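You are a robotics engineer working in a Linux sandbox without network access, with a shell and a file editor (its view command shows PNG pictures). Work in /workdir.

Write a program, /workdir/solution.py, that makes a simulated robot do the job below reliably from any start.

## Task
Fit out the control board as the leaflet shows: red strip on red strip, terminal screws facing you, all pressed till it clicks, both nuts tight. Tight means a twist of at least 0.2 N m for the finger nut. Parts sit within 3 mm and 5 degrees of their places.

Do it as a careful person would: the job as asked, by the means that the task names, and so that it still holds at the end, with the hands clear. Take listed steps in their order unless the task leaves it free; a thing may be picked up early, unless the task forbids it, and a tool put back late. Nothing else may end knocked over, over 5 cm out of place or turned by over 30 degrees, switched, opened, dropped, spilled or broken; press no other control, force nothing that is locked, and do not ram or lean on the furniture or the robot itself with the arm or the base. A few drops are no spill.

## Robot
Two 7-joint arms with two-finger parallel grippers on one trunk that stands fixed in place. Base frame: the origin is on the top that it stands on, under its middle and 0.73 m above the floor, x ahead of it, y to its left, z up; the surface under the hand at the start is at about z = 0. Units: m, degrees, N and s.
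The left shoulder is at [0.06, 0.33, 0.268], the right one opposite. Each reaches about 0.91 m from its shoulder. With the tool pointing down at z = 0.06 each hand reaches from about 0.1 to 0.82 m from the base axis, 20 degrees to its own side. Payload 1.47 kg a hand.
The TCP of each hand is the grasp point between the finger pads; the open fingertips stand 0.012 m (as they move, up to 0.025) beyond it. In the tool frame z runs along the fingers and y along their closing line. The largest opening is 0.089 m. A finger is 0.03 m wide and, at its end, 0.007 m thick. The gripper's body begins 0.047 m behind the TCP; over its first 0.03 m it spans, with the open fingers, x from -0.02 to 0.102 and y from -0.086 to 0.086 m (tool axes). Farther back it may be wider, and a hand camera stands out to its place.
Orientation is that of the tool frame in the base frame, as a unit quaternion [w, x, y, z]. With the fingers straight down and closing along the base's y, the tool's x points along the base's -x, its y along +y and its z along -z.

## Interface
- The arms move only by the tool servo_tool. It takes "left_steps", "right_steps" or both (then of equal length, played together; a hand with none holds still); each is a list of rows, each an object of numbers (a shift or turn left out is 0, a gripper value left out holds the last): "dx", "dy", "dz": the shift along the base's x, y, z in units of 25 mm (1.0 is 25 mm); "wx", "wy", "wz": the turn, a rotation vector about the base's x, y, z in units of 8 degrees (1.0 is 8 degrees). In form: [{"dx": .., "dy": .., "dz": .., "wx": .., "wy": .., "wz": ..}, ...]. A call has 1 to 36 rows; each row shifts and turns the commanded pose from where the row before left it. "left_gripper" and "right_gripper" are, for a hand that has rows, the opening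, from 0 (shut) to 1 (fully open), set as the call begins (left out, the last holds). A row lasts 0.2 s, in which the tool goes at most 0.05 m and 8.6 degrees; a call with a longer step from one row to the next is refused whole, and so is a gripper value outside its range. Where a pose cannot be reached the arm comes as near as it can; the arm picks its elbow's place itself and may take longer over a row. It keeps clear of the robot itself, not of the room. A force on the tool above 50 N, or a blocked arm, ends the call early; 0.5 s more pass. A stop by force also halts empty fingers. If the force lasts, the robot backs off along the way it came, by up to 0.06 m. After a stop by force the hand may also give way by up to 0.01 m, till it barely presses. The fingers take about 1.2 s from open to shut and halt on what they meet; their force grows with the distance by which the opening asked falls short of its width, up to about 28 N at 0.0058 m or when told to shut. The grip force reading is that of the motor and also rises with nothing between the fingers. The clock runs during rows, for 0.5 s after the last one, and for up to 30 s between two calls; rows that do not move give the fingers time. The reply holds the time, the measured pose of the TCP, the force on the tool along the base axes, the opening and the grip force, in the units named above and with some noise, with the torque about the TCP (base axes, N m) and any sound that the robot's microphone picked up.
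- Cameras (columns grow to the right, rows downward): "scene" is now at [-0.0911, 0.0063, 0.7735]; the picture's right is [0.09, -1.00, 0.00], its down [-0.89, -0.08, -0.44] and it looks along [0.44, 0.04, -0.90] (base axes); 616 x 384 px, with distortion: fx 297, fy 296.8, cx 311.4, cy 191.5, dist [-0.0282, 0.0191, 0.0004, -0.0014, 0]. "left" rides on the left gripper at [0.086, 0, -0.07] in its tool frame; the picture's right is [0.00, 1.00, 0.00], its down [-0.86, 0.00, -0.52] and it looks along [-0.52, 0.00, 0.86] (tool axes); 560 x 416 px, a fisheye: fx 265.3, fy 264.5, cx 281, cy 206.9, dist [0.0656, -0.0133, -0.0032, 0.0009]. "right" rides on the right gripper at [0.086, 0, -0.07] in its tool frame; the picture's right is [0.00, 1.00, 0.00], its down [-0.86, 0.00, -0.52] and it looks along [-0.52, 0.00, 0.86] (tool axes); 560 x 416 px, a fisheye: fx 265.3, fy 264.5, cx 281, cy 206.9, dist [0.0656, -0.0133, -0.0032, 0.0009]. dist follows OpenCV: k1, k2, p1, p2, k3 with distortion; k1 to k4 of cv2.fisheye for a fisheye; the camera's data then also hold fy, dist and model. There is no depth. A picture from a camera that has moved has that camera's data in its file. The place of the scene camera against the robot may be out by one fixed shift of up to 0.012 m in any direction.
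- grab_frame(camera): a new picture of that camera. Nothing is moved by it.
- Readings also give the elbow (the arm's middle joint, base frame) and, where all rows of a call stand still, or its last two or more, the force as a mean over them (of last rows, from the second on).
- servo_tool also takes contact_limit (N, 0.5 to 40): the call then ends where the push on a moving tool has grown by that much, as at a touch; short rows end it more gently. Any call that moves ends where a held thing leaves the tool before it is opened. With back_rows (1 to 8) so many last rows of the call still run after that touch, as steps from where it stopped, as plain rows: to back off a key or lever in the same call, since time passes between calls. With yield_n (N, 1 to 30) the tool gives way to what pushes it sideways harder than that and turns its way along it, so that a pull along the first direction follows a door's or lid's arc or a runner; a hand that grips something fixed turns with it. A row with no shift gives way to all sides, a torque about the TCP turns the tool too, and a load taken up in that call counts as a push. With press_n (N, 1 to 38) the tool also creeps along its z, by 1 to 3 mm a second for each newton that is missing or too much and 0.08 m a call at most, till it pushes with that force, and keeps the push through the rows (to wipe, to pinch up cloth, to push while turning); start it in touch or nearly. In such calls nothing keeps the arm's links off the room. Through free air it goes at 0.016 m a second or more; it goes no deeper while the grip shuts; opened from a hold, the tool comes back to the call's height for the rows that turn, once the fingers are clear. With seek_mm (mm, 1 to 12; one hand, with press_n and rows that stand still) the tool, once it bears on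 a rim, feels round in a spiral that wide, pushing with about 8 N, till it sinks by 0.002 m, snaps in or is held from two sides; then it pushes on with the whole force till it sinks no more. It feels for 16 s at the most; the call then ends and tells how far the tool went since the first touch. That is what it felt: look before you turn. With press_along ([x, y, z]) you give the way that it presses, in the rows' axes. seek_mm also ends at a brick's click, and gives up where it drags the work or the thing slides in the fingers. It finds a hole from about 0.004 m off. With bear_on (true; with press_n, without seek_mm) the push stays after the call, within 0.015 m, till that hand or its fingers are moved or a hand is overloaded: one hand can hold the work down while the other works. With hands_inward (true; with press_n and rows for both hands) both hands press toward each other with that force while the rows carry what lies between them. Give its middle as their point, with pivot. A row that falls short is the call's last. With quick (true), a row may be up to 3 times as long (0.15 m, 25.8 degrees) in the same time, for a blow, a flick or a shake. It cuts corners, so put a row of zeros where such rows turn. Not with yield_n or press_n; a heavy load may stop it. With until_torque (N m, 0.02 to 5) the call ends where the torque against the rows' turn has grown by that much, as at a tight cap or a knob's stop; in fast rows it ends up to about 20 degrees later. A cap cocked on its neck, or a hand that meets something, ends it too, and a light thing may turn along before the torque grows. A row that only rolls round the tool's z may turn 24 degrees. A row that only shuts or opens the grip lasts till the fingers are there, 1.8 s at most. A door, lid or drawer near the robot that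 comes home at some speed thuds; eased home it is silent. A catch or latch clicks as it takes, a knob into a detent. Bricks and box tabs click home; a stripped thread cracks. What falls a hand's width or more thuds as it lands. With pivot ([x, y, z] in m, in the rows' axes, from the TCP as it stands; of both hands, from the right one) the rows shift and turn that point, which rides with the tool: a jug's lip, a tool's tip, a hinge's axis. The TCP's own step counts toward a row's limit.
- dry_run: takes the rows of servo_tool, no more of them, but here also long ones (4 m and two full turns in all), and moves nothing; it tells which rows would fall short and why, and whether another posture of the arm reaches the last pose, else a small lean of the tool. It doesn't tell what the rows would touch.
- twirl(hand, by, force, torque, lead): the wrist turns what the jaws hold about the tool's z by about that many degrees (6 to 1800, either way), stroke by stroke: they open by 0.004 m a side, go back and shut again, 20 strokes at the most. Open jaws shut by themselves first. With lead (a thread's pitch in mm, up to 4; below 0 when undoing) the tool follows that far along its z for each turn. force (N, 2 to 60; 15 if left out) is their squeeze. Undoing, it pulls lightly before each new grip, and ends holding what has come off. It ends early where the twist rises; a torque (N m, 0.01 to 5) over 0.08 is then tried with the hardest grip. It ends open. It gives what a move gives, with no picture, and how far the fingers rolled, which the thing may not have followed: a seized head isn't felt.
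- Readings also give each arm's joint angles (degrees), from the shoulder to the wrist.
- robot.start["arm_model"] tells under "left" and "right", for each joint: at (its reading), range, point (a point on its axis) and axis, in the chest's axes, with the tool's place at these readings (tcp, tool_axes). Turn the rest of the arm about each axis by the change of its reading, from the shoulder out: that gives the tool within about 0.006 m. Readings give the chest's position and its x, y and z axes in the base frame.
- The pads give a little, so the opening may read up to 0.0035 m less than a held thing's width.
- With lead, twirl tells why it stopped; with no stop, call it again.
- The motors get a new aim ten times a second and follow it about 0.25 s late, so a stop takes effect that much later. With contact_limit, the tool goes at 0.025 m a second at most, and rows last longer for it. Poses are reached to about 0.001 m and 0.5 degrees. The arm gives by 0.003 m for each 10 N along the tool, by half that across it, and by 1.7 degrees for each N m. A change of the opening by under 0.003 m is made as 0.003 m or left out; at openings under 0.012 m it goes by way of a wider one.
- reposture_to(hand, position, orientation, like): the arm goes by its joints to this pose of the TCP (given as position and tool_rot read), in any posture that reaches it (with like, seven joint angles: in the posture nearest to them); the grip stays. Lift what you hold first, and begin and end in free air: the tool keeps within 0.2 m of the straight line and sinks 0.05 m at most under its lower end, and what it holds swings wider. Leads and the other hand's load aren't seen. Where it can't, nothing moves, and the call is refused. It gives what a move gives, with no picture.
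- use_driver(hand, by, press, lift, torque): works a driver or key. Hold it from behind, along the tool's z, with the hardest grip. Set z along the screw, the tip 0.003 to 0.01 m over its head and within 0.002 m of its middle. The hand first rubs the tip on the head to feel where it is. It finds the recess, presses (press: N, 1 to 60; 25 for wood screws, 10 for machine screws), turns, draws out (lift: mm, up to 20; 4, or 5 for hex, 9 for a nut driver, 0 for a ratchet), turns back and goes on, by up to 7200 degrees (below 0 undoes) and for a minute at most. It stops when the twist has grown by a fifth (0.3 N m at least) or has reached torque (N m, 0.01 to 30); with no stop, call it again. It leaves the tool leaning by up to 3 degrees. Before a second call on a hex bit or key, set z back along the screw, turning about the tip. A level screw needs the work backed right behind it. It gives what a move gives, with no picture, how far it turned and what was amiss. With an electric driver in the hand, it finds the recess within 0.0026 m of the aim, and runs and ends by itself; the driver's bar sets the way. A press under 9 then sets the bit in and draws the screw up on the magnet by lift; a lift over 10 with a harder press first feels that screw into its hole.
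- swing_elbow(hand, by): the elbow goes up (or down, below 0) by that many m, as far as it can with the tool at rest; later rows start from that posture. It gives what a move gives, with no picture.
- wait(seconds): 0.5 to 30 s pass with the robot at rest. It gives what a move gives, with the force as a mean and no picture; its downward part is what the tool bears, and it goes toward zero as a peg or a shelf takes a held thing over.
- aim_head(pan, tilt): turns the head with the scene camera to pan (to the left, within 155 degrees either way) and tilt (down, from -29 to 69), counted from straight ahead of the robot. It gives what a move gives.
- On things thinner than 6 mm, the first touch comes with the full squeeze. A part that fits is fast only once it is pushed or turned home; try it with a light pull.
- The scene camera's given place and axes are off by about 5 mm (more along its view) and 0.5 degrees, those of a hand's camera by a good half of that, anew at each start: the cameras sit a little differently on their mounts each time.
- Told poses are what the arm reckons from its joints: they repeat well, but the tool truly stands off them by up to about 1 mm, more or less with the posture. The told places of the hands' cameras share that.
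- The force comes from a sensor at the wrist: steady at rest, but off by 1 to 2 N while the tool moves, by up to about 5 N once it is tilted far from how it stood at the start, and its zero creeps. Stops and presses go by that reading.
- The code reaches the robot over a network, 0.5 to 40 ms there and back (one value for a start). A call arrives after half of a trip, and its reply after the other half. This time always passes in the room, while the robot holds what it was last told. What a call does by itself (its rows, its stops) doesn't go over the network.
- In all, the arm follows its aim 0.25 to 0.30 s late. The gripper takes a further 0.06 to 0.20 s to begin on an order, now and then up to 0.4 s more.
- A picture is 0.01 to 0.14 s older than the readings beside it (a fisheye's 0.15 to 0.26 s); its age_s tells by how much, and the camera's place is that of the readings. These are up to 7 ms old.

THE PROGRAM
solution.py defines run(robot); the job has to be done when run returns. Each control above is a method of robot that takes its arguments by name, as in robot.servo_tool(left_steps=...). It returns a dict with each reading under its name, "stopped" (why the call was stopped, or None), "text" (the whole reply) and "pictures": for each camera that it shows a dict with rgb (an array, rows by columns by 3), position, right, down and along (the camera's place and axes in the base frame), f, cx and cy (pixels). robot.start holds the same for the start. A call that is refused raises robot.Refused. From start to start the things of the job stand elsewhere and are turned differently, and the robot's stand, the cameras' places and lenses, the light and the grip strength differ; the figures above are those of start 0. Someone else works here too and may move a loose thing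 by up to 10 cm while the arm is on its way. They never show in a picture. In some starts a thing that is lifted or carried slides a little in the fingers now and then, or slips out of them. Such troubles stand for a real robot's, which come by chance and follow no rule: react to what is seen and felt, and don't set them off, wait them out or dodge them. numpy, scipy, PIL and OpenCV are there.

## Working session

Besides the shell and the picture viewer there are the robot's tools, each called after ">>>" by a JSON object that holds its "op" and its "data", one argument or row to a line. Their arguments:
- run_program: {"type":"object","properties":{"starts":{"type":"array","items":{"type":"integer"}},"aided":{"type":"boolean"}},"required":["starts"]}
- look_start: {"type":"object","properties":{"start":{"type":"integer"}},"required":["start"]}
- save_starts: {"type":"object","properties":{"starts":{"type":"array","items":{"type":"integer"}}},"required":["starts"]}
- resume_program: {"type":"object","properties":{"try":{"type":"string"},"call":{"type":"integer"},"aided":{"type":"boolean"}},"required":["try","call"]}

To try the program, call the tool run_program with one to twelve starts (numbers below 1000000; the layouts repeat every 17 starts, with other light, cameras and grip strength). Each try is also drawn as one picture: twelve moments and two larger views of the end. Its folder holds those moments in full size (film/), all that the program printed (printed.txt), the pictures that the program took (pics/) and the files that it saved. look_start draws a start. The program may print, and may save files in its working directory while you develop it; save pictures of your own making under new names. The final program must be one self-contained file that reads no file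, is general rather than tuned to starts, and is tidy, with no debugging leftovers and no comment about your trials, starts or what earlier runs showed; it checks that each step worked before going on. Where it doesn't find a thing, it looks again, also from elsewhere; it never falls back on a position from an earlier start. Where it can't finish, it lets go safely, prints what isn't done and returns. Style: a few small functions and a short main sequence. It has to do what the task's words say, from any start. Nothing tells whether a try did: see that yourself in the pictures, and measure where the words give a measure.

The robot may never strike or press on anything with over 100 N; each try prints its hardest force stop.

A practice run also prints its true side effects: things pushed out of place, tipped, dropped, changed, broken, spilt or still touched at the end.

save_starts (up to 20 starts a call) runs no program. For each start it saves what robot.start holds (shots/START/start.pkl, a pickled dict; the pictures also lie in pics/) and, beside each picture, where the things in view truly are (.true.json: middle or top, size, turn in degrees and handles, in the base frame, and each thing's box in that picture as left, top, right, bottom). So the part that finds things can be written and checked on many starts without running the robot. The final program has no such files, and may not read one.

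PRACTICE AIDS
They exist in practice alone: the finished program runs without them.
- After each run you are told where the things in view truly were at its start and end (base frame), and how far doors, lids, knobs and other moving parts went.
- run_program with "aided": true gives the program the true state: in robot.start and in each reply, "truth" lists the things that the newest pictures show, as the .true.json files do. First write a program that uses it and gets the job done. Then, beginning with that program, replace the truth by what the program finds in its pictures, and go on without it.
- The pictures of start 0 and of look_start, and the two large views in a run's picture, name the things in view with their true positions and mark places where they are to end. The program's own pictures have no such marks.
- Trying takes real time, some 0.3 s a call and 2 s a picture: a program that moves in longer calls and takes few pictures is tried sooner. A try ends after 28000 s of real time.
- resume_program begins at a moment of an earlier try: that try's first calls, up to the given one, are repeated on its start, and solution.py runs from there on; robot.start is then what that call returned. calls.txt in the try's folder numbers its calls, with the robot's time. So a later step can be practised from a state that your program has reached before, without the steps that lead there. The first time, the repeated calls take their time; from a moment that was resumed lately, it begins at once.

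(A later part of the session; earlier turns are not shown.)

```bash
cd /workdir/dev; cat src/e_bench.py src/f_find.py
```

```text
# ---------------------------------------------------------------- getting to know the table

WORK_AREA = (0.398, 0.52)  # how far from the board's middle the table and its free part reach
SURVEY = [(0.30, -0.10, 10, 28), (0.33, -0.40, 0, 18), (0.22, -0.09, 115, 15), (0.24, -0.52, -110, 15),
          (0.33, -0.22, -75, 10)]  # x, y, camera side and pitch of the right hand; the left one mirrors them


class Bench:
    """The two arms and what is known of the table."""

    def __init__(self, robot):
        self.link, self.terrain = Link(robot), Terrain()
        self.arms = left, right = [Arm(self.link, side, self.terrain) for side in ('left', 'right')]
        left.other, right.other = right, left
        self.board = None
        self.fitted = []   # (shape, pose in the board's frame) of the board and of what has been fitted
        self.scenery = []  # (shape, pose) of other things that are known
        self.views = []    # the latest pictures of the whole table
        self.visited = []  # points at which these pictures are out of date, or have been followed up
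        self.parts = []    # loose parts that have been seen from close by
        self.misses = []   # tool poses at which something has gone wrong
        self.chance = np.random.default_rng(0)

    @property
    def assembly(self):
        return [(shape, self.board @ placed) for shape, placed in self.fitted]

    @property
    def fixed(self):
        return self.assembly + self.scenery

    def redraw(self):
        self.terrain.set_known(self.fixed)

    def is_over_board(self, point, margin=0.0):
        return (np.abs(carry(inv(self.board), point)[:2]) < BOARD.corners.max(0)[:2] + margin).all()

    def scene_view(self):
        return View(*self.link.picture('scene'))

    def misgivings(self, tool):
        """A cost for tool poses near those at which something has gone wrong."""
        return sum(6 / (1 + (offset(tool, miss) ** 2).sum() / 200) for miss in self.misses)

    def setbacks(self, point):
        """How often something has gone wrong near a point."""
        return sum(not is_apart(point, [miss[:3, 3]], 0.03) for miss in self.misses)

    @contextlib.contextmanager
    def attempting(self, tool):
        """Remembers a tool pose at which something goes wrong, so that the next one chosen is a different one."""
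        try:
            yield
        except Trouble:
            self.misses.append(tool)
            raise


def unfold(bench):
    """Lifts both hands over everything on the table and parks them at the sides."""
    for arm in bench.arms:
        x, y, z = arm.tool[:3, 3]
        arm.glide(shift(z=max(0.34 - z, 0)) @ arm.tool, settle=0)
    for arm in sorted(bench.arms, key=lambda arm: arm.sign * arm.tool[1, 3]):
        arm.travel(arm.home, settle=0)


def spot_board(bench):
    for pan, tilt in ((0, 60), (12, 50), (-12, 50)):
        bench.link.call('aim_head', pan=pan, tilt=tilt)
        view = bench.scene_view()
        middle = np.array([0.32, 0, 0.01])
        poses = [shift(*middle[:2]) @ turn(Z, yaw) for yaw in range(-32, 33, 8)]
        _, match, placed = best(search(Patch(view, middle, 0.36, Z, 0.003), BOARD, poses, slide=0.3))
        if match > 0.4:
            return refine([Patch(view, placed[:3, 3], 0.15)], [(BOARD, placed)], placed, (20, 20, 0, 0, 0, 10)) @ placed
    raise Trouble('the board is nowhere to be seen')


def survey(bench, stray=0.0):
    """Pictures of the whole table from above; the viewpoints stray from the usual ones by some share."""
    bench.views, bench.visited, bench.parts = [], [], []
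    for arm in bench.arms:
        arm.other.park()
        for viewpoint in SURVEY:
            x, y, side, pitch = viewpoint + stray * bench.chance.uniform(-1, 1, 4) * (0.05, 0.06, 40, 12)
            with contextlib.suppress(Trouble):
                arm.travel(pointing_down((x, y * arm.sign, 0.25 - 0.05 * stray), side * arm.sign, pitch))
                bench.views.append(arm.look())


def board_views(bench, arm):
    """Pictures of the board from all round."""
    arm.other.park()
    views = []
    for side in np.array([120, 60, 0, -60, -120]) * arm.sign + bearing(bench.board[:3, 3] - arm.shoulder):
        for height in (0.11, 0.15, 0.2):
            goal = pointing_down(bench.board[:3, 3] + height * Z, side) @ shift(-0.05)
            if arm.strain(goal) < 10:
                with contextlib.suppress(Trouble):
                    arm.travel(goal, settle=3)
                    views.append(arm.look())
                    break
    if len(views) < 2:
        raise Trouble(f'the {arm.side} hand cannot look at the board')
    return views


def calibrate(views, board):
    """The hand camera's true place on the tool, and the board's pose, from pictures of the board."""
    spotted = [best(search(Patch(view, board[:3, 3], 0.14, Z, 0.0015), BOARD, [board], slide=0.03)).pose for view in views]
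    board = pose(board[:3, :3], np.median(spotted, 0)[:3, 3])

    def placed(values):
        return board @ nudge([values[0], values[1], 0, 0, 0, values[2]])

    def scene(values, view):
        return [(BOARD, view.tool @ inv(nudge(values[3:])) @ inv(view.tool) @ placed(values))]

    values = fit([Patch(view, carry(board, 0.015 * Z), 0.115, pitch=0.0009) for view in views], scene,
                 (0.5, 0.5, 0.4, 0.5, 0.5, 0.8, 0.3, 0.3, 0.3), np.array([10, 10, 5, 3, 3, 3, 1, 1, 1]), (2.1, 1.2, 0.7))
    return nudge(values[3:]) @ CAMERA_MOUNT, placed(values)


def overview(view):
    """The table as one picture shows it, seen from above, without what is only glimpsed at a low angle."""
    x, y, height = view.camera[:3, 3]
    patch = Patch(view, (x, y, 0.004), 1.5 * height, Z, max(height / 170, MM))
    patch.usable &= norm(patch.points()[..., :2] - (x, y), axis=-1) < 1.6 * height
    return patch


def least_over(terrain, patches, images):
    """For each cell of the terrain, the least value that any of the patches has there (2 where none sees it)."""
    least = np.full(terrain.CELLS, 2, np.float32)
    for patch, image in zip(patches, images):
        corners = (patch.points()[(0, 0, -1), (0, -1, 0), :2] - terrain.CORNER)[:, ::-1] / MM
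        warp = cv2.getAffineTransform(np.float32([(0, 0), (1, 0), (0, 1)]) * (patch.size - 1), np.float32(corners))
        least = np.minimum(least, cv2.warpAffine(np.where(patch.usable, image, np.float32(2)), warp,
                                                 terrain.CELLS[::-1], flags=cv2.INTER_NEAREST, borderValue=2))
    return least


def map_strange(bench):
    """Enters whatever is large and not wood, such as the leaflets, in the terrain."""
    terrain, patches = bench.terrain, [overview(view) for view in bench.views]
    evidence = [blur(patch.unlike('wood') - np.minimum(np.minimum(patch.unlike('metal'), patch.unlike('black')), 0.5), 2)
                for patch in patches]
    covered = (least_over(terrain, patches, evidence) > 0) & ~grow(terrain.known > 0, 6)
    covered[:terrain.cells(0.2 * X)[0]] = False
    covered = ~grow(~grow(covered, 2), 2)
    large = np.uint8(covered & grow(~grow(~covered, 30), 38))
    terrain.set_strange(cv2.morphologyEx(large, cv2.MORPH_CLOSE, np.ones((81, 1), np.uint8)) > 0,
                        bench.board[0, 3] + WORK_AREA[0])


def map_loose(bench, views, besides=()):
    """Notes where the pictures show loose things, other than the given (shape, pose) pairs."""
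    patches = [overview(view) for view in views]
    least = least_over(bench.terrain, patches, [blur(patch.unexplained([*bench.fixed, *besides]), 1) for patch in patches])
    bench.terrain.loose = np.where(least < 2, grow((least > 0.4) & (least < 2), 1), bench.terrain.loose)


def patches_at(views, point, radius, count, axis=None, pitch=0.0):
    """Patches round a point from the nearest few of the views that show it whole."""
    views = sorted(views, key=lambda view: norm((view.camera[:3, 3] - point) * (1.6, 1.6, 1)))
    shown = (view for view in views if view.sample(point + np.mgrid[-1:2, -1:2, :1].T[0] * radius / 3)[1].all())
    return [Patch(view, point, radius, axis, pitch) for view in itertools.islice(shown, count)]


def find_tray(bench):
    near = carry(bench.board, (0, -0.2, 0))
    patches = patches_at(bench.views, near, 0.2, 3, Z, 0.002)
    poses = [pose(bench.board[:3, :3], near) @ turn(Z, yaw) for yaw in range(-30, 31, 6)]
    _, match, placed = best(best(search(patch, TRAY, poses, bench.fixed, 0.12)) for patch in patches)
    if match > 0.5:
        patches = patches_at(bench.views, placed[:3, 3], 0.09, 3)
        bench.scenery = [(TRAY, refine(patches, [(TRAY, placed)], placed, (10, 10, 0, 0, 0, 10)) @ placed)]
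        bench.redraw()


def prepare(bench):
    """Finds the board, calibrates both hand cameras on it and maps the table."""
    terrain = bench.terrain
    terrain.set_strange(terrain.beyond(0.39))
    unfold(bench)
    bench.board, bench.fitted = spot_board(bench), [(BOARD, pose())]
    terrain.set_strange(terrain.beyond(bench.board[0, 3] + 0.14), bench.board[0, 3] + WORK_AREA[0])
    bench.redraw()
    for arm in bench.arms:
        arm.eye, bench.board = calibrate(board_views(bench, arm), bench.board)
    bench.redraw()
    survey(bench)
    find_tray(bench)
    map_strange(bench)
    map_loose(bench, bench.views)


# ---------------------------------------------------------------- finding the parts

DOUBT = 20                            # readings of a part whose scores differ by less are not told apart
LEAST_SCORE, LEAST_MATCH = 150, 0.52  # what a close picture of a real part gives
ATTITUDES = [turn(Y, tilt) @ turn(Z, spin) for tilt in np.arange(0, 181, 22.5)
             for spin in np.linspace(0, 360, 1 + round(14.5 * math.sin(math.radians(tilt))), endpoint=False)]
SLOPES = [turn(X, along) @ turn(Y, across + flip)
          for along in (0, 9, 18) for across in (0, -25, 25, -50, 50) for flip in (0, 180)]


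def poses_at(bench, kind, point, rests, step):
    """The ways in which a part may lie round a point."""
    ground = np.median(bench.terrain.ground[bench.terrain.cells(point + np.mgrid[-2:3, -2:3, :1].T * 0.005)])
    return [shift(*point[:2], ground) @ kind.resting(rest, yaw) for rest in rests
            for yaw in range(0, 360 // (len(kind.twins) if rest[2, 2] ** 2 > 0.99 else 1), step)]


def glimpses(bench, kind):
    """Points, not yet visited, at which the part's colour stands out, the plainest first."""
    found = []
    for patch in map(overview, bench.views):
        merit = np.maximum(patch.unexplained(bench.fixed) - patch.unlike(kind.colour), 0) * patch.usable
        merit = blur(merit, min(kind.shape.radius, 0.06) / 3.5 / patch.pitch)
        peaks = (merit == cv2.dilate(merit, np.ones((9, 9), np.uint8))) & (merit > 0.08)
        found += zip(merit[peaks], patch.points()[peaks])
    points = []
    for _, point in sorted(found, key=lambda entry: -entry[0]):
        if ((np.abs(point - bench.board[:3, 3])[:2] < WORK_AREA).all() and bench.terrain.may_bear(point)
                and is_apart(point, points, kind.shape.radius * 0.9) and is_apart(point, bench.visited, 0.016)):
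            points.append(point)
    return points


def leads(bench, kind, thorough):
    """Points at which the pictures of the table seem to show a part: those on the board, then the likeliest."""
    found, radius = [], kind.shape.radius
    for point in glimpses(bench, kind)[:25]:
        poses = poses_at(bench, kind, point, kind.rests[:None if thorough else 2], 10 if kind is BRIDGE else 30)
        results = [best(search(patch, kind.shape, poses, bench.fixed, radius * 0.7))
                   for patch in patches_at(bench.views, point, radius * 1.7 + 0.008, 2, Z, min(radius / 16, 2 * MM))]
        if results:
            score, match = np.mean([result[:2] for result in results], 0)
            if score > (10 if thorough else 25) and match > (0.25 if thorough else 0.45):
                middle = Part(kind, results[0].pose).middle
                found.append((match + bench.is_over_board(middle) - bench.setbacks(middle) / 2, middle))
    return [point for _, point in sorted(found, key=lambda entry: -entry[0])]


def close_view(bench, point, radius, along=0 * X):
    """A picture of what lies at a point, from as near as a hand can easily get, and along some line if it can."""
    options = []
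    for arm, distance, side, pitch in itertools.product(bench.arms, (0.06, 0.09, 0.13, 0.2), range(0, 360, 30),
                                                        (0, 20, -20, 40)):
        tool = pointing_down(point, side, pitch) @ shift(-0.035, 0, -max(distance, radius * 1.2))
        joints = arm.posture(tool)
        if joints is not None:
            cost = 30 * distance + abs(pitch) / 40 - 12 * abs(unit((tool @ arm.eye)[:3, 3] - point) @ along)
            options.append((cost + arm.effort(joints) + bench.misgivings(tool) + bench.chance.random() / 2,
                            arm, tool, joints))
    for _, arm, tool, joints in sorted(options, key=lambda option: option[0]):
        sight = np.linspace(point + 0.012 * Z, (tool @ arm.eye)[:3, 3], 30)[3:]
        if arm.can_pass(joints) and arm.room(joints, FULL_OPENING) > 0.005 and bench.terrain.clearance(sight, 2) > 0:
            with contextlib.suppress(Trouble), bench.attempting(tool):
                arm.travel(tool, settle=0)
                arm.glide(tool, opening=FULL_OPENING)
                return arm.look()
    raise Trouble('no hand gets near enough to look')


def guesses_at(bench, view, point, wanted):
    """The likeliest readings of what lies at a point, each either way round, among the parts whose colour shows."""
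    radius, found = max(wanted.shape.radius, 0.018), []
    patch, core = (Patch(view, point, size, Z, min(radius / 22, 2 * MM)) for size in (radius * 1.8, radius * 0.9))
    for kind in KINDS:
        if kind is wanted or BRIDGE not in (kind, wanted) and np.mean(core.unlike(kind.colour) < 0.3) > 0.02:
            for rest in kind.rests:
                poses = poses_at(bench, kind, point, [rest], 5 if kind is BRIDGE else 20)
                sightings = list(search(patch, kind.shape, poses, bench.fixed, radius * 0.55))
                first = best(sightings)
                turned = best(other for other in sightings if norm(offset(first.pose, other.pose)[3:]) > 130)
                found += [Part(kind, placed, score) for score, _, placed in (first, turned) if score]
    return sorted(found, key=lambda part: -part.score)[:8]


def leaning_guesses(bench, views, point, kind):
    """The likeliest readings of a part that may lean on something; two pictures give its attitude and its height."""
    radius, guesses = kind.shape.radius, []
    poses = poses_at(bench, kind, point, *((SLOPES, 8) if kind is BRIDGE else (ATTITUDES, 20)))
    patches = [Patch(view, point, radius * 1.9, Z, min(radius / 20, 2.5 * MM)) for view in views]
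    searches = [search(patch, kind.shape, poses, bench.fixed, radius * 0.9) for patch in patches]
    for sightings in sorted(zip(*searches), key=lambda sightings: -sum(sighting.score for sighting in sightings))[:8]:
        middles = [Part(kind, sighting.pose).middle for sighting in sightings]
        middle = crossing([view.camera[:3, 3] for view in views], middles)
        guesses.append(Part(kind, shift(*middle - middles[0]) @ sightings[0].pose))
    return guesses


def evidence(patch, shape, placed, background):
    """The score, by colours and by edges, and the match that a patch gives a shape at a pose."""
    score, match, _ = best(search(patch, shape, [placed], background))
    with_it, without = (compare(patch, [scene], 0.7)[2] for scene in ([(shape, placed), *background], background))
    return score + 0.5 * (with_it - without) * (patch.pitch / MM) ** 2, match


def grounded(kind, placed):
    """The pose, brought onto the table's top if it is under or just over it."""
    gap = carry(placed, kind.shape.corners)[:, 2].min()
    return shift(z=np.clip(gap, -0.7 * MM, 0.7 * MM) - gap) @ placed if gap < 3 * MM else placed


def identify(bench, views, guesses):
    """Fits each guess to the pictures. Gives the different ones that the latest picture shows, the best first."""
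    if not guesses:
        return []
    point, radius = guesses[0].middle, max(guesses[0].kind.shape.radius * 1.1, 0.024)
    patches = [Patch(view, point, radius, pitch=radius / 90) for view in views]
    leeway = (3, 3, 0.5, 2, 2, 10) if len(views) == 1 else (3, 3, 1.5, 5, 5, 10)
    found = []
    for guess in guesses:
        placed = refine(patches, [guess.item], shift(*guess.middle), leeway, fixed=bench.fixed) @ guess.pose
        scores, matches = zip(*(evidence(patch, guess.kind.shape, placed, bench.fixed) for patch in patches))
        if max(matches) > 0.35 and scores[-1] > 30:
            found.append(Part(guess.kind, grounded(guess.kind, placed), sum(scores), max(matches)))
    found.sort(key=lambda part: -part.score)
    return [part for rank, part in enumerate(found) if not any(map(part.lies_like, found[:rank]))]


def study(bench, point, kind, rigour):
    """Looks closely at what lies at a point; from aside too if it may lean, or while two readings of it fit alike."""
    def convincing(guesses):
        least = LEAST_SCORE * len(views) * (6 if kind is BRIDGE else 1)
        shares = [min(guess.score / least, guess.match / LEAST_MATCH) for guess in guesses]
        return guesses if shares and shares[0] > rigour else []

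    views = [close_view(bench, point, kind.shape.radius)]
    lying = identify(bench, views, guesses_at(bench, views[0], point, kind))
    guesses = convincing(lying)
    if bench.is_over_board(point, kind.shape.radius / 2) or not guesses and rigour < 1:
        aside = unit(np.cross(views[0].camera[:3, 3] - point, Z))
        views.append(close_view(bench, point, kind.shape.radius, aside))
        guesses = convincing(identify(bench, views, leaning_guesses(bench, views, point, kind) + lying[:3]))
    for axis in range(3):
        rivals = [guess for guess in guesses if guess.score > guesses[0].score - DOUBT]
        if len(rivals) > 1 and any(rival.kind is kind for rival in rivals) and abs(rivals[0].pose[2, axis]) < 0.7:
            views.append(close_view(bench, rivals[0].middle, kind.shape.radius, rivals[0].pose[:3, axis]))
            guesses = identify(bench, views, guesses[:4])
    note_part(bench, point, guesses[:1])
    return views, guesses


def find(bench, kind):
    """Looks for a loose part, over the whole table again if need be. Gives close pictures and their readings."""
    for sweep, rigour in enumerate((1, 0.95, 0.85, 0.6)):
        if sweep or not bench.views:
            survey(bench, stray=min(sweep / 2, 1))
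            map_loose(bench, bench.views)
        known = [part.middle for part in bench.parts if part.kind is kind and bench.setbacks(part.middle) < 3]
        tried = []
        for point in itertools.chain(known, (point for thorough in (False, True)[:1 + (sweep > 0)]
                                             for point in leads(bench, kind, thorough)[:4])):
            if is_apart(point, tried, 0.012):
                tried.append(point)
                with contextlib.suppress(Trouble):
                    views, guesses = study(bench, point, kind, rigour)
                    if guesses and guesses[0].kind is kind:
                        return views, guesses
    raise Trouble(f'no loose {kind.name} is to be found')


def note_part(bench, point, parts):
    """Replaces what was known of a point by the parts that lie there now."""
    points = [point, *(part.middle for part in parts)]
    bench.visited += points
    bench.parts = [*parts, *(part for part in bench.parts if is_apart(part.middle, points, 0.012))]
```

```bash
cd /workdir/dev; cat src/g_plan.py src/h_handle.py
```

```text
# ---------------------------------------------------------------- choosing how to take hold

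SKIM, STANDOFF = 0.8 * MM, 0.04  # the fingertips' height over the ground at a grasp; the length of an approach
PURPOSE_COSTS = {'fit': 0, 'pass': 6, 'move': 12, 'drag': 19}
DRAG = 0.045                     # how far a part is drawn out of a tight place
HOVER, RELEASE = 0.052, 0.006    # the height of a part over its seat before it is fitted; how far the fingers then open


@dataclass
class Hold:
    """A way to take a part: to fit it at once, to pass it to the other hand, or just to move or drag it."""
    purpose: str
    tool: np.ndarray
    width: float
    opening: float
    cost: float


def swept(tool, width, opening):
    """Points that the fingers' ends pass as they shut."""
    return carry(tool, np.vstack([points[points[:, 2] > -0.02]
                                  for points in map(finger_points, np.round([opening, width], 3))]))


def top_holds(terrain, part):
    if part.pose[2, 2] > 0.99:
        upright = shift(*part.pose[:3, 3]) @ turn(Z, bearing(part.pose[:, 0]))
        for twin, (grip, width), slack in itertools.product(part.kind.twins, part.kind.grips, (0.012, 0.006)):
            tool = upright @ twin @ inv(grip)
            if terrain.clearance(swept(tool, width, width + slack), 2) > 0:
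                shallowness = (grip - part.kind.grips[0][0])[2, 3] / MM
                yield Hold('fit', tool, width, width + slack, 3 + 0.006 / slack + shallowness / 2)


def side_holds(terrain, part, skew):
    """Holds as deep as the ground allows, closing at a skew to one of the part's axes, the hand leaning either way."""
    kind = part.kind
    head = (max(height for _, height in kind.holds) - 1.2) * MM
    twins = kind.twins[:(len(kind.twins) + 1) // 2] if abs(part.pose[2, 2]) > 0.9 else [UPRIGHT]
    for placed, axis in itertools.product([part.pose @ twin for twin in twins], range(3)):
        if abs(placed[2, axis]) > 0.6:
            continue
        points, across = carry(placed, kind.points), bearing(placed[:, axis]) + skew
        span = points @ turn(Z, across)[:3, 0]
        square = skew == 0 and abs(placed[2, axis]) < 0.3
        if square:
            span = kind.points[:, axis]
            faces = [points[np.abs(span - end) < 0.6 * MM] for end in (span.min(), span.max())]
        else:
            faces = [points[np.abs((points - part.middle) @ turn(Z, across)[:3, 1]) < kind.shape.radius / 4]]
        width = np.ptp(span)
        for side, pitch, slack in itertools.product((90, -90), (0, 12, -12, 25, -22, -31, 40, 52), (0.012, 0.006)):
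            if width + slack > 0.08:
                continue
            level = pointing_down(part.middle, across + side)
            tool = level @ turn(Y, pitch) @ shift(z=-fingertip(width))
            moves = np.linspace(-1, 1, 65)[:, None] * max(0.024, kind.shape.radius / 2.2) * level[:3, 0]
            fingers = swept(tool, width, width + slack)
            lifts = SKIM - terrain.clearance(fingers[fingers[:, 2] < part.middle[2] + 0.04] + moves[:, None], 2)
            moves = (moves[:, None] + (lifts[:, None] + np.arange(12) * MM)[..., None] * Z).reshape(-1, 3)
            area = np.min([pad_area(carry(inv(tool), face), moves @ tool[:3, :3], width) for face in faces], 0)
            edge = carry(inv(placed) @ tool, [(x, 0, fingertip(width) - back) for x in (-0.015, 0.015)
                                              for back in (0, 0.027)])[:, 2].max() + moves @ placed[:3, 2]
            cost = (30 / (area + 0.1) + 0.02 * norm(moves, axis=1) / MM + 0.006 / slack + abs(pitch) / 40
                    + np.tile(np.arange(12), len(lifts)) * 0.1 + 4 * (axis == 2) + abs(skew) / 10)
            leaves_room = (norm(moves[:, :2], axis=1) > 0.04 if kind is BRIDGE else edge < head) & (axis < 2) & square
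            for purpose, costs in (('move', cost), ('pass', np.where(leaves_room, cost, np.inf))):
                pick = costs.argmin()
                if area[pick] > 7 and costs[pick] < np.inf:
                    yield Hold(purpose, shift(*moves[pick]) @ tool, width, width + slack, costs[pick])


def tip_holds(terrain, part):
    """Poses of the shut hand, upright or leaning, in which its lowest edge is on top of the part."""
    top = np.r_[part.middle[:2], carry(part.pose, part.kind.points)[:, 2].max()]
    for side, pitch, roll in itertools.product(range(0, 360, 20), (0, -20, 20, 40, 55), (0, 20, -20, 38, -38)):
        tool = pointing_down(top, side, pitch) @ turn(X, roll)
        tips = carry(tool, finger_points(0))
        tool = shift(*top - tips[tips[:, 2] < tips[:, 2].min() + MM].mean(0)) @ tool
        if terrain.clearance(carry(tool, finger_points(0)), 2) > 0:
            yield Hold('drag', tool, 0, 0, (abs(pitch) + abs(roll)) / 15)


def pad_area(face, moves, width):
    """How many square millimetres of a face (tool frame) the pad covers after each of some moves of the tool."""
    face = np.unique(np.round(face[:, ::2] / MM), axis=0) * MM
    return ((np.abs(face[:, 0] - moves[:, :1]) < 0.015) & (face[:, 1] - moves[:, 2:] < fingertip(width))).sum(1)


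def seatings(arm, kind, grip, width, seat):
    """The turns of the part with which the arm can bring it to its seat, with their cost, the easiest first."""
    options = []
    for twin in kind.twins:
        tool = seat @ twin @ inv(grip)
        strain = max(arm.strain(shift(z=height) @ tool) for height in (0, HOVER))
        if strain < math.inf:
            options.append((strain + 10 * (arm.terrain.clearance(swept(tool, width, width + RELEASE), 2) < 0), twin))
    return sorted(options, key=lambda option: option[0])


def receiving_grips(taker, kind, given, width, seat):
    """The grips in which a hand can take a part from the other one and then fit it: (cost, grip, width)."""
    found = []
    for number, (grip, own_width) in enumerate(kind.grips):
        places = seatings(taker, kind, grip, own_width, seat)
        if places and not hands_clash(inv(given), round(width + 0.01, 3), inv(grip), round(own_width + 0.01, 3)):
            found.append((places[0][0] + 2 * abs(grip[1, :3] @ given[1, :3]) + number // 2, grip, own_width))
    return sorted(found, key=lambda entry: entry[0])


def leads_on(arm, part, hold, seat):
    """Whether the arm can make a hold and go on from it as intended."""
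    grip = inv(hold.tool) @ part.pose
    if arm.strain(hold.tool) + arm.strain(shift(z=STANDOFF) @ hold.tool) == math.inf:
        return False
    if hold.purpose == 'fit':
        return bool(seatings(arm, part.kind, grip, hold.width, seat))
    return hold.purpose != 'pass' or bool(receiving_grips(arm.other, part.kind, grip, hold.width, seat))


def best_hold(bench, part, seat, makeshifts=True):
    """The arm and the hold with which to take a part, or None; skewed holds and drags where square ones are poor."""
    terrain, wariness, least, plan = bench.terrain, 1 + 3 * min(bench.setbacks(part.middle), 2), math.inf, None
    families = [itertools.chain(top_holds(terrain, part), side_holds(terrain, part, 0))]
    if makeshifts:
        families += [*(side_holds(terrain, part, skew) for skew in (15, -15, 30, -30, 45)), tip_holds(terrain, part)]
    for number, holds in enumerate(families):
        options = []
        for hold in holds:
            points = np.vstack([swept(hold.tool, hold.width, hold.opening), *[carry(hold.tool, PALM_POINTS)] * 20])
            cost = (hold.cost + PURPOSE_COSTS[hold.purpose] + wariness * min(terrain.crowding(points) / 30, 10)
                    + bench.misgivings(hold.tool))
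            options += [(cost + arm.effort(joints), arm, hold) for arm in bench.arms
                        if (joints := arm.posture(hold.tool)) is not None]
        for cost, arm, hold in sorted(options, key=lambda option: option[0]):
            if cost < least and leads_on(arm, part, hold, seat):
                least, plan = cost, (arm, hold)
        if least < 19 + number * 0.7:
            break
    return plan


# ---------------------------------------------------------------- taking, moving and passing parts

def squeeze(arm, width, leeway=2.5 * MM):
    """Shuts the fingers, and checks that they hold something of this width, or within a leeway under it."""
    arm.set_opening(0)
    if not max(width - leeway, 2 * MM) < arm.opening < width + 2.5 * MM:
        raise Trouble(f'the {arm.side} fingers shut to {arm.opening / MM:.1f} mm, not to {width / MM:.1f} mm')


def aim(bench, kind, seat):
    """Brings a hand over a loose part and looks again until it is sure of it. Gives the arm, the hold and the part."""
    studied, guesses = find(bench, kind)
    views = studied
    for _ in range(4):
        part = guesses[0]
        map_loose(bench, views, [part.item])
        plan = best_hold(bench, part, seat)
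        if plan is None:
            note_part(bench, part.middle, [])
            raise Trouble(f'no hand can get hold of the {kind.name}')
        arm, hold = plan
        over, wide = shift(z=STANDOFF) @ hold.tool, min(hold.width + 0.035, FULL_OPENING)
        spare = min(arm.room(arm.posture(over), wide), bench.terrain.clearance(swept(over, hold.opening, wide)))
        with bench.attempting(hold.tool):
            arm.spread(wide if spare > 0.008 else hold.opening)
            arm.travel(over)
            if hold.purpose == 'drag':
                return arm, hold, part
            views = [*studied, arm.look()]
            guesses = identify(bench, views, guesses[:3])
            note_part(bench, part.middle, guesses[:1])
            if not guesses or guesses[0].kind is not kind:
                raise Trouble(f'the {kind.name} is no longer where it was seen')
        seen = guesses[0]
        change = min((offset(part.pose, seen.pose @ twin) for twin in kind.twins), key=norm)
        spin = 0 if kind.twins is ROUND and part.pose[2, 2] ** 2 > 0.9 else (part.pose[:3, :3] @ change[3:])[2]
        if norm(seen.middle - part.middle) < 2 * MM and abs(spin) < 5 and norm(change[3:]) < 16:
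            motion = shift(*(seen.middle - part.middle)[:2]) @ about(part.middle, turn(Z, spin))
            hold.tool = motion @ hold.tool
            return arm, hold, Part(kind, motion @ part.pose)
    raise Trouble(f'the pictures of the {kind.name} do not agree')


def take(bench, arm, hold, part):
    """Lowers the fingers round a part, grips it and lifts it, gently at first."""
    with bench.attempting(hold.tool), arm.retreating(shift(z=STANDOFF) @ hold.tool, hold.opening):
        arm.glide(shift(z=STANDOFF * 0.7) @ hold.tool, opening=hold.opening)
        if arm.feel_to(hold.tool) > 2 * MM:
            raise Trouble(f'the fingers met something on their way to the {part.kind.name}')
        squeeze(arm, hold.width, hold.width / 2 if hold.purpose == 'move' else 2.5 * MM)
        grip = inv(pose(hold.tool[:3, :3], arm.tool[:3, 3])) @ part.pose
        if arm.move(shift(z=0.009) @ arm.aim, 0.003, contact_limit=8 + np.clip(arm.reading('ft_force')[2], 0, 25)):
            note_part(bench, part.middle, [part] if arm.opening < 2 * MM else [])
            raise Trouble(f'the {part.kind.name} does not come up')
        arm.load, arm.lying = (part.kind, shift(y=-carry(grip, part.kind.shape.middle)[1]) @ grip), part.pose
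        arm.glide(shift(z=STANDOFF - 0.004) @ arm.aim, settle=0, step=0.012)
        arm.check_load()
    note_part(bench, part.middle, [])


def free_spots(bench, radius):
    """Points of the bare table with room round them, the handiest first."""
    terrain = bench.terrain
    points = np.mgrid[0.16:0.46:0.015, -0.48:0.48:0.015, :1].T.reshape(-1, 3)
    spare = terrain.room()[terrain.cells(points)] - radius
    cost = -np.minimum(spare, 0.035) * 12 + np.abs(points[:, 0] - 0.28) + np.abs(points[:, 1]) * 0.3
    return points[spare > 0.005][np.argsort(cost[spare > 0.005])]


def resting_places(bench, arm):
    """The places on the bare table at which the arm can put its part down as it lay before, the handiest first."""
    kind, grip = arm.load
    lying, terrain, options = kind.resting(arm.lying), bench.terrain, []
    for rank, spot in enumerate(free_spots(bench, kind.shape.radius * (0.4 if kind is BRIDGE else 1))[:240:4]):
        for yaw in range(0, 360, 20):
            part = Part(kind, shift(*spot) @ turn(Z, yaw) @ lying)
            joints = arm.posture(part.pose @ inv(grip))
            if joints is not None:
                options.append((rank / 15 + 3 * norm(spot - arm.tool[:3, 3]) + arm.effort(joints) + bench.chance.random() / 2, part))
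    for _, part in sorted(options, key=lambda option: option[0]):
        tool = part.pose @ inv(grip)
        points = np.vstack([carry(part.pose, kind.points), swept(tool, arm.opening, arm.opening + 0.012)])
        if not (terrain.heights[terrain.cells(points)].any() or terrain.crowding(points)
                or arm.strain(tool) + arm.strain(shift(z=STANDOFF + 0.005) @ tool) == math.inf):
            yield part


def set_down(bench, arm, seat):
    """Puts the held part on the bare table, if it can at a place from which it can be taken and fitted."""
    def is_handy(part):
        plan = seat is not None and best_hold(bench, part, seat, makeshifts=False)
        return plan and plan[1].purpose != 'move'

    grip, places = arm.load[1], list(itertools.islice(resting_places(bench, arm), 12))
    for part in itertools.chain(filter(is_handy, places), places):
        tool = part.pose @ inv(grip)
        try:
            arm.travel(shift(z=STANDOFF + 0.005) @ tool, settle=0)
        except Trouble:
            arm.check_load()
            continue
        arm.feel_to(shift(z=3 * MM) @ tool, 3)
        arm.feel_to(shift(z=-MM) @ tool, 3, MM)
        bench.terrain.loose |= bench.terrain.layer([part.item]) > 0
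        note_part(bench, part.middle, [part])
        return let_go(arm, arm.opening + 0.01)
    raise Trouble(f'there is no room to put the {arm.load[0].name} down')


def drag(bench, arm, hold, part):
    """Draws a part out of a tight place, under the tips of the shut fingers."""
    terrain, points, room = bench.terrain, carry(part.pose, part.kind.points[::5]), bench.terrain.room()

    def hindrance(way):
        track = (points + np.linspace(0.2, 1, 5)[:, None, None] * way).reshape(-1, 3)
        return (100 * np.mean(terrain.heights[terrain.cells(track)] > points[:, 2].min() + MM)
                + 10 * terrain.crowding(track) / len(track) - 20 * room[terrain.cells(part.middle + way)]
                + 20 * norm((part.middle + way - (0.28, 0, 0)) * (1, 0.5, 0)) + bench.chance.random() / 2
                + max(arm.strain(shift(*way + height * Z) @ hold.tool) for height in (0, STANDOFF)) / 10)

    way = min((turn(Z, angle)[:3, 0] * DRAG for angle in range(0, 360, 15)), key=hindrance)
    bench.misses.append(hold.tool)
    arm.set_opening(0)
    arm.feel_to(shift(z=-4 * MM) @ hold.tool, 2)
    arm.servo([dict(zip(('dx', 'dy'), way / 0.025 / 12))] * 12, press_n=4, press_along=[0, 0, -1])
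    arm.aim = arm.tool
    arm.glide(shift(z=STANDOFF + 0.005) @ arm.aim, settle=0, step=0.012)
    note_part(bench, part.middle, [Part(part.kind, shift(*way / 2) @ part.pose)])


def let_go(arm, opening):
    arm.load = None
    arm.set_opening(opening)
    arm.glide(shift(z=STANDOFF + 0.005) @ arm.tool, settle=0, step=0.012)


def meeting_options(bench, arm, relations):
    """Poses drawn at random that both hands can reach, as (cost, the relation's number, pose), the cheapest first."""
    other, options = arm.other, []
    for x, y, z, side, pitch, roll in bench.chance.uniform((0.14, -0.25, 0.08, 0, -100, -40),
                                                           (0.45, 0.25, 0.22, 360, 100, 40), (3500, 6)):
        tool = pointing_down((x, y, z), side, pitch) @ turn(X, roll)
        if tool[1, 2] * arm.sign < -0.2 or (joints := arm.posture(tool)) is None:
            continue
        own = arm.effort(joints) + 2 * bench.is_over_board(tool[:3, 3], 0.04) + 30 * z
        for number, (cost, poses) in enumerate(relations):
            if (tool @ poses[0])[2, 2] < 0.2 and (facing := other.posture(tool @ poses[0])) is not None:
                options.append((cost + own + other.effort(facing), number, tool))
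    return sorted(options, key=lambda option: option[0])


def meeting(bench, arm, relations):
    """A pose for a hand, low over the bare table, at which the other one can take up one of some lists of poses
    (in the first hand's frame). The lists come with a cost; gives the pose and the number of the list."""
    for _ in range(5):
        for _, number, tool in meeting_options(bench, arm, relations):
            own = [arm.posture(tool @ shift(z=-back)) for back in (0, 0.05)]
            facing = [arm.other.posture(tool @ step) for step in relations[number][1]]
            if all(joints is not None and hand.can_pass(joints) for hand, postures in ((arm, own), (arm.other, facing))
                   for joints in postures) and arm.gap_to(own[0], facing[0]) > 0.005:
                return tool, number
    raise Trouble('the hands find no place to meet')


def gauge(holder, views, leeway):
    """Corrects the held part's pose in the fingers, in which it may have slid or turned, from pictures."""
    part, hands = holder.held, [arm.fingers for arm in (holder, holder.other)]
    patches = [Patch(view, part.middle, part.kind.shape.radius * 1.6, past_fingers=False) for view in views]
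    motion = refine(patches, [part.item], pose(holder.tool[:3, :3], part.middle), leeway, (3.2, 2.1, 1.2, 0.7), hands)
    holder.load = part.kind, inv(holder.tool) @ motion @ part.pose


def hand_over(bench, giver, seat):
    """Passes the held part to the other hand, which takes it by its head. Gives that arm."""
    taker, (kind, given) = giver.other, giver.load
    grips = receiving_grips(taker, kind, given, giver.opening, seat)
    tool, number = meeting(bench, giver, [(cost, [given @ inv(grip) @ shift(z=-back) for back in (0.06, 0)])
                                          for cost, grip, _ in grips])
    _, grip, width = grips[number]
    giver.travel(tool)
    with giver.keeping_still():
        taker.travel(giver.held.pose @ inv(grip) @ shift(z=-0.06), settle=0)
    taker.glide(giver.held.pose @ inv(grip) @ shift(z=-0.03), settle=3, opening=width + 0.035)
    giver.check_load()
    gauge(giver, [giver.look(), taker.look()], (3, 1, 3, 1, 8, 1))
    goals = (giver.held.pose @ inv(grip) @ shift(z=-back * MM) for back in np.arange(0, 3, 0.5))
    goal = next((goal for goal in goals if not hands_clash(giver.tool, round(giver.opening, 3), goal, round(width, 3))), None)
    if goal is None:
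        raise Trouble(f'too little of the {kind.name} stands out of the fingers')
    with taker.retreating(goal @ shift(z=-0.06), width + 0.01):
        taker.glide(goal @ shift(z=-0.018), opening=width + 0.01)
        if taker.feel_to(goal) > 2 * MM:
            raise Trouble(f'the fingers met something on their way to the {kind.name}')
        squeeze(taker, width)
    taker.load, taker.lying, giver.load = (kind, inv(goal) @ giver.held.pose), UPRIGHT, None
    giver.set_opening(giver.opening + 0.012)
    giver.glide(giver.tool @ shift(z=-0.05), settle=3, step=0.012, opening=FULL_OPENING)
    taker.check_load()
    gauge(taker, [giver.look(), taker.look()], (2, 0, 2, 0, 1, 0))
    return taker


def fetch(bench, kind, seat):
    """Gets a part into a hand in a grip in which it can be fitted. Gives that arm."""
    for _ in range(4):
        arm, hold, part = aim(bench, kind, seat)
        if hold.purpose == 'drag':
            drag(bench, arm, hold, part)
            continue
        take(bench, arm, hold, part)
        if hold.purpose != 'move':
            return arm if hold.purpose == 'fit' else hand_over(bench, arm, seat)
        set_down(bench, arm, seat)
    raise Trouble(f'the {kind.name} cannot be laid so that it can be fitted')
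```

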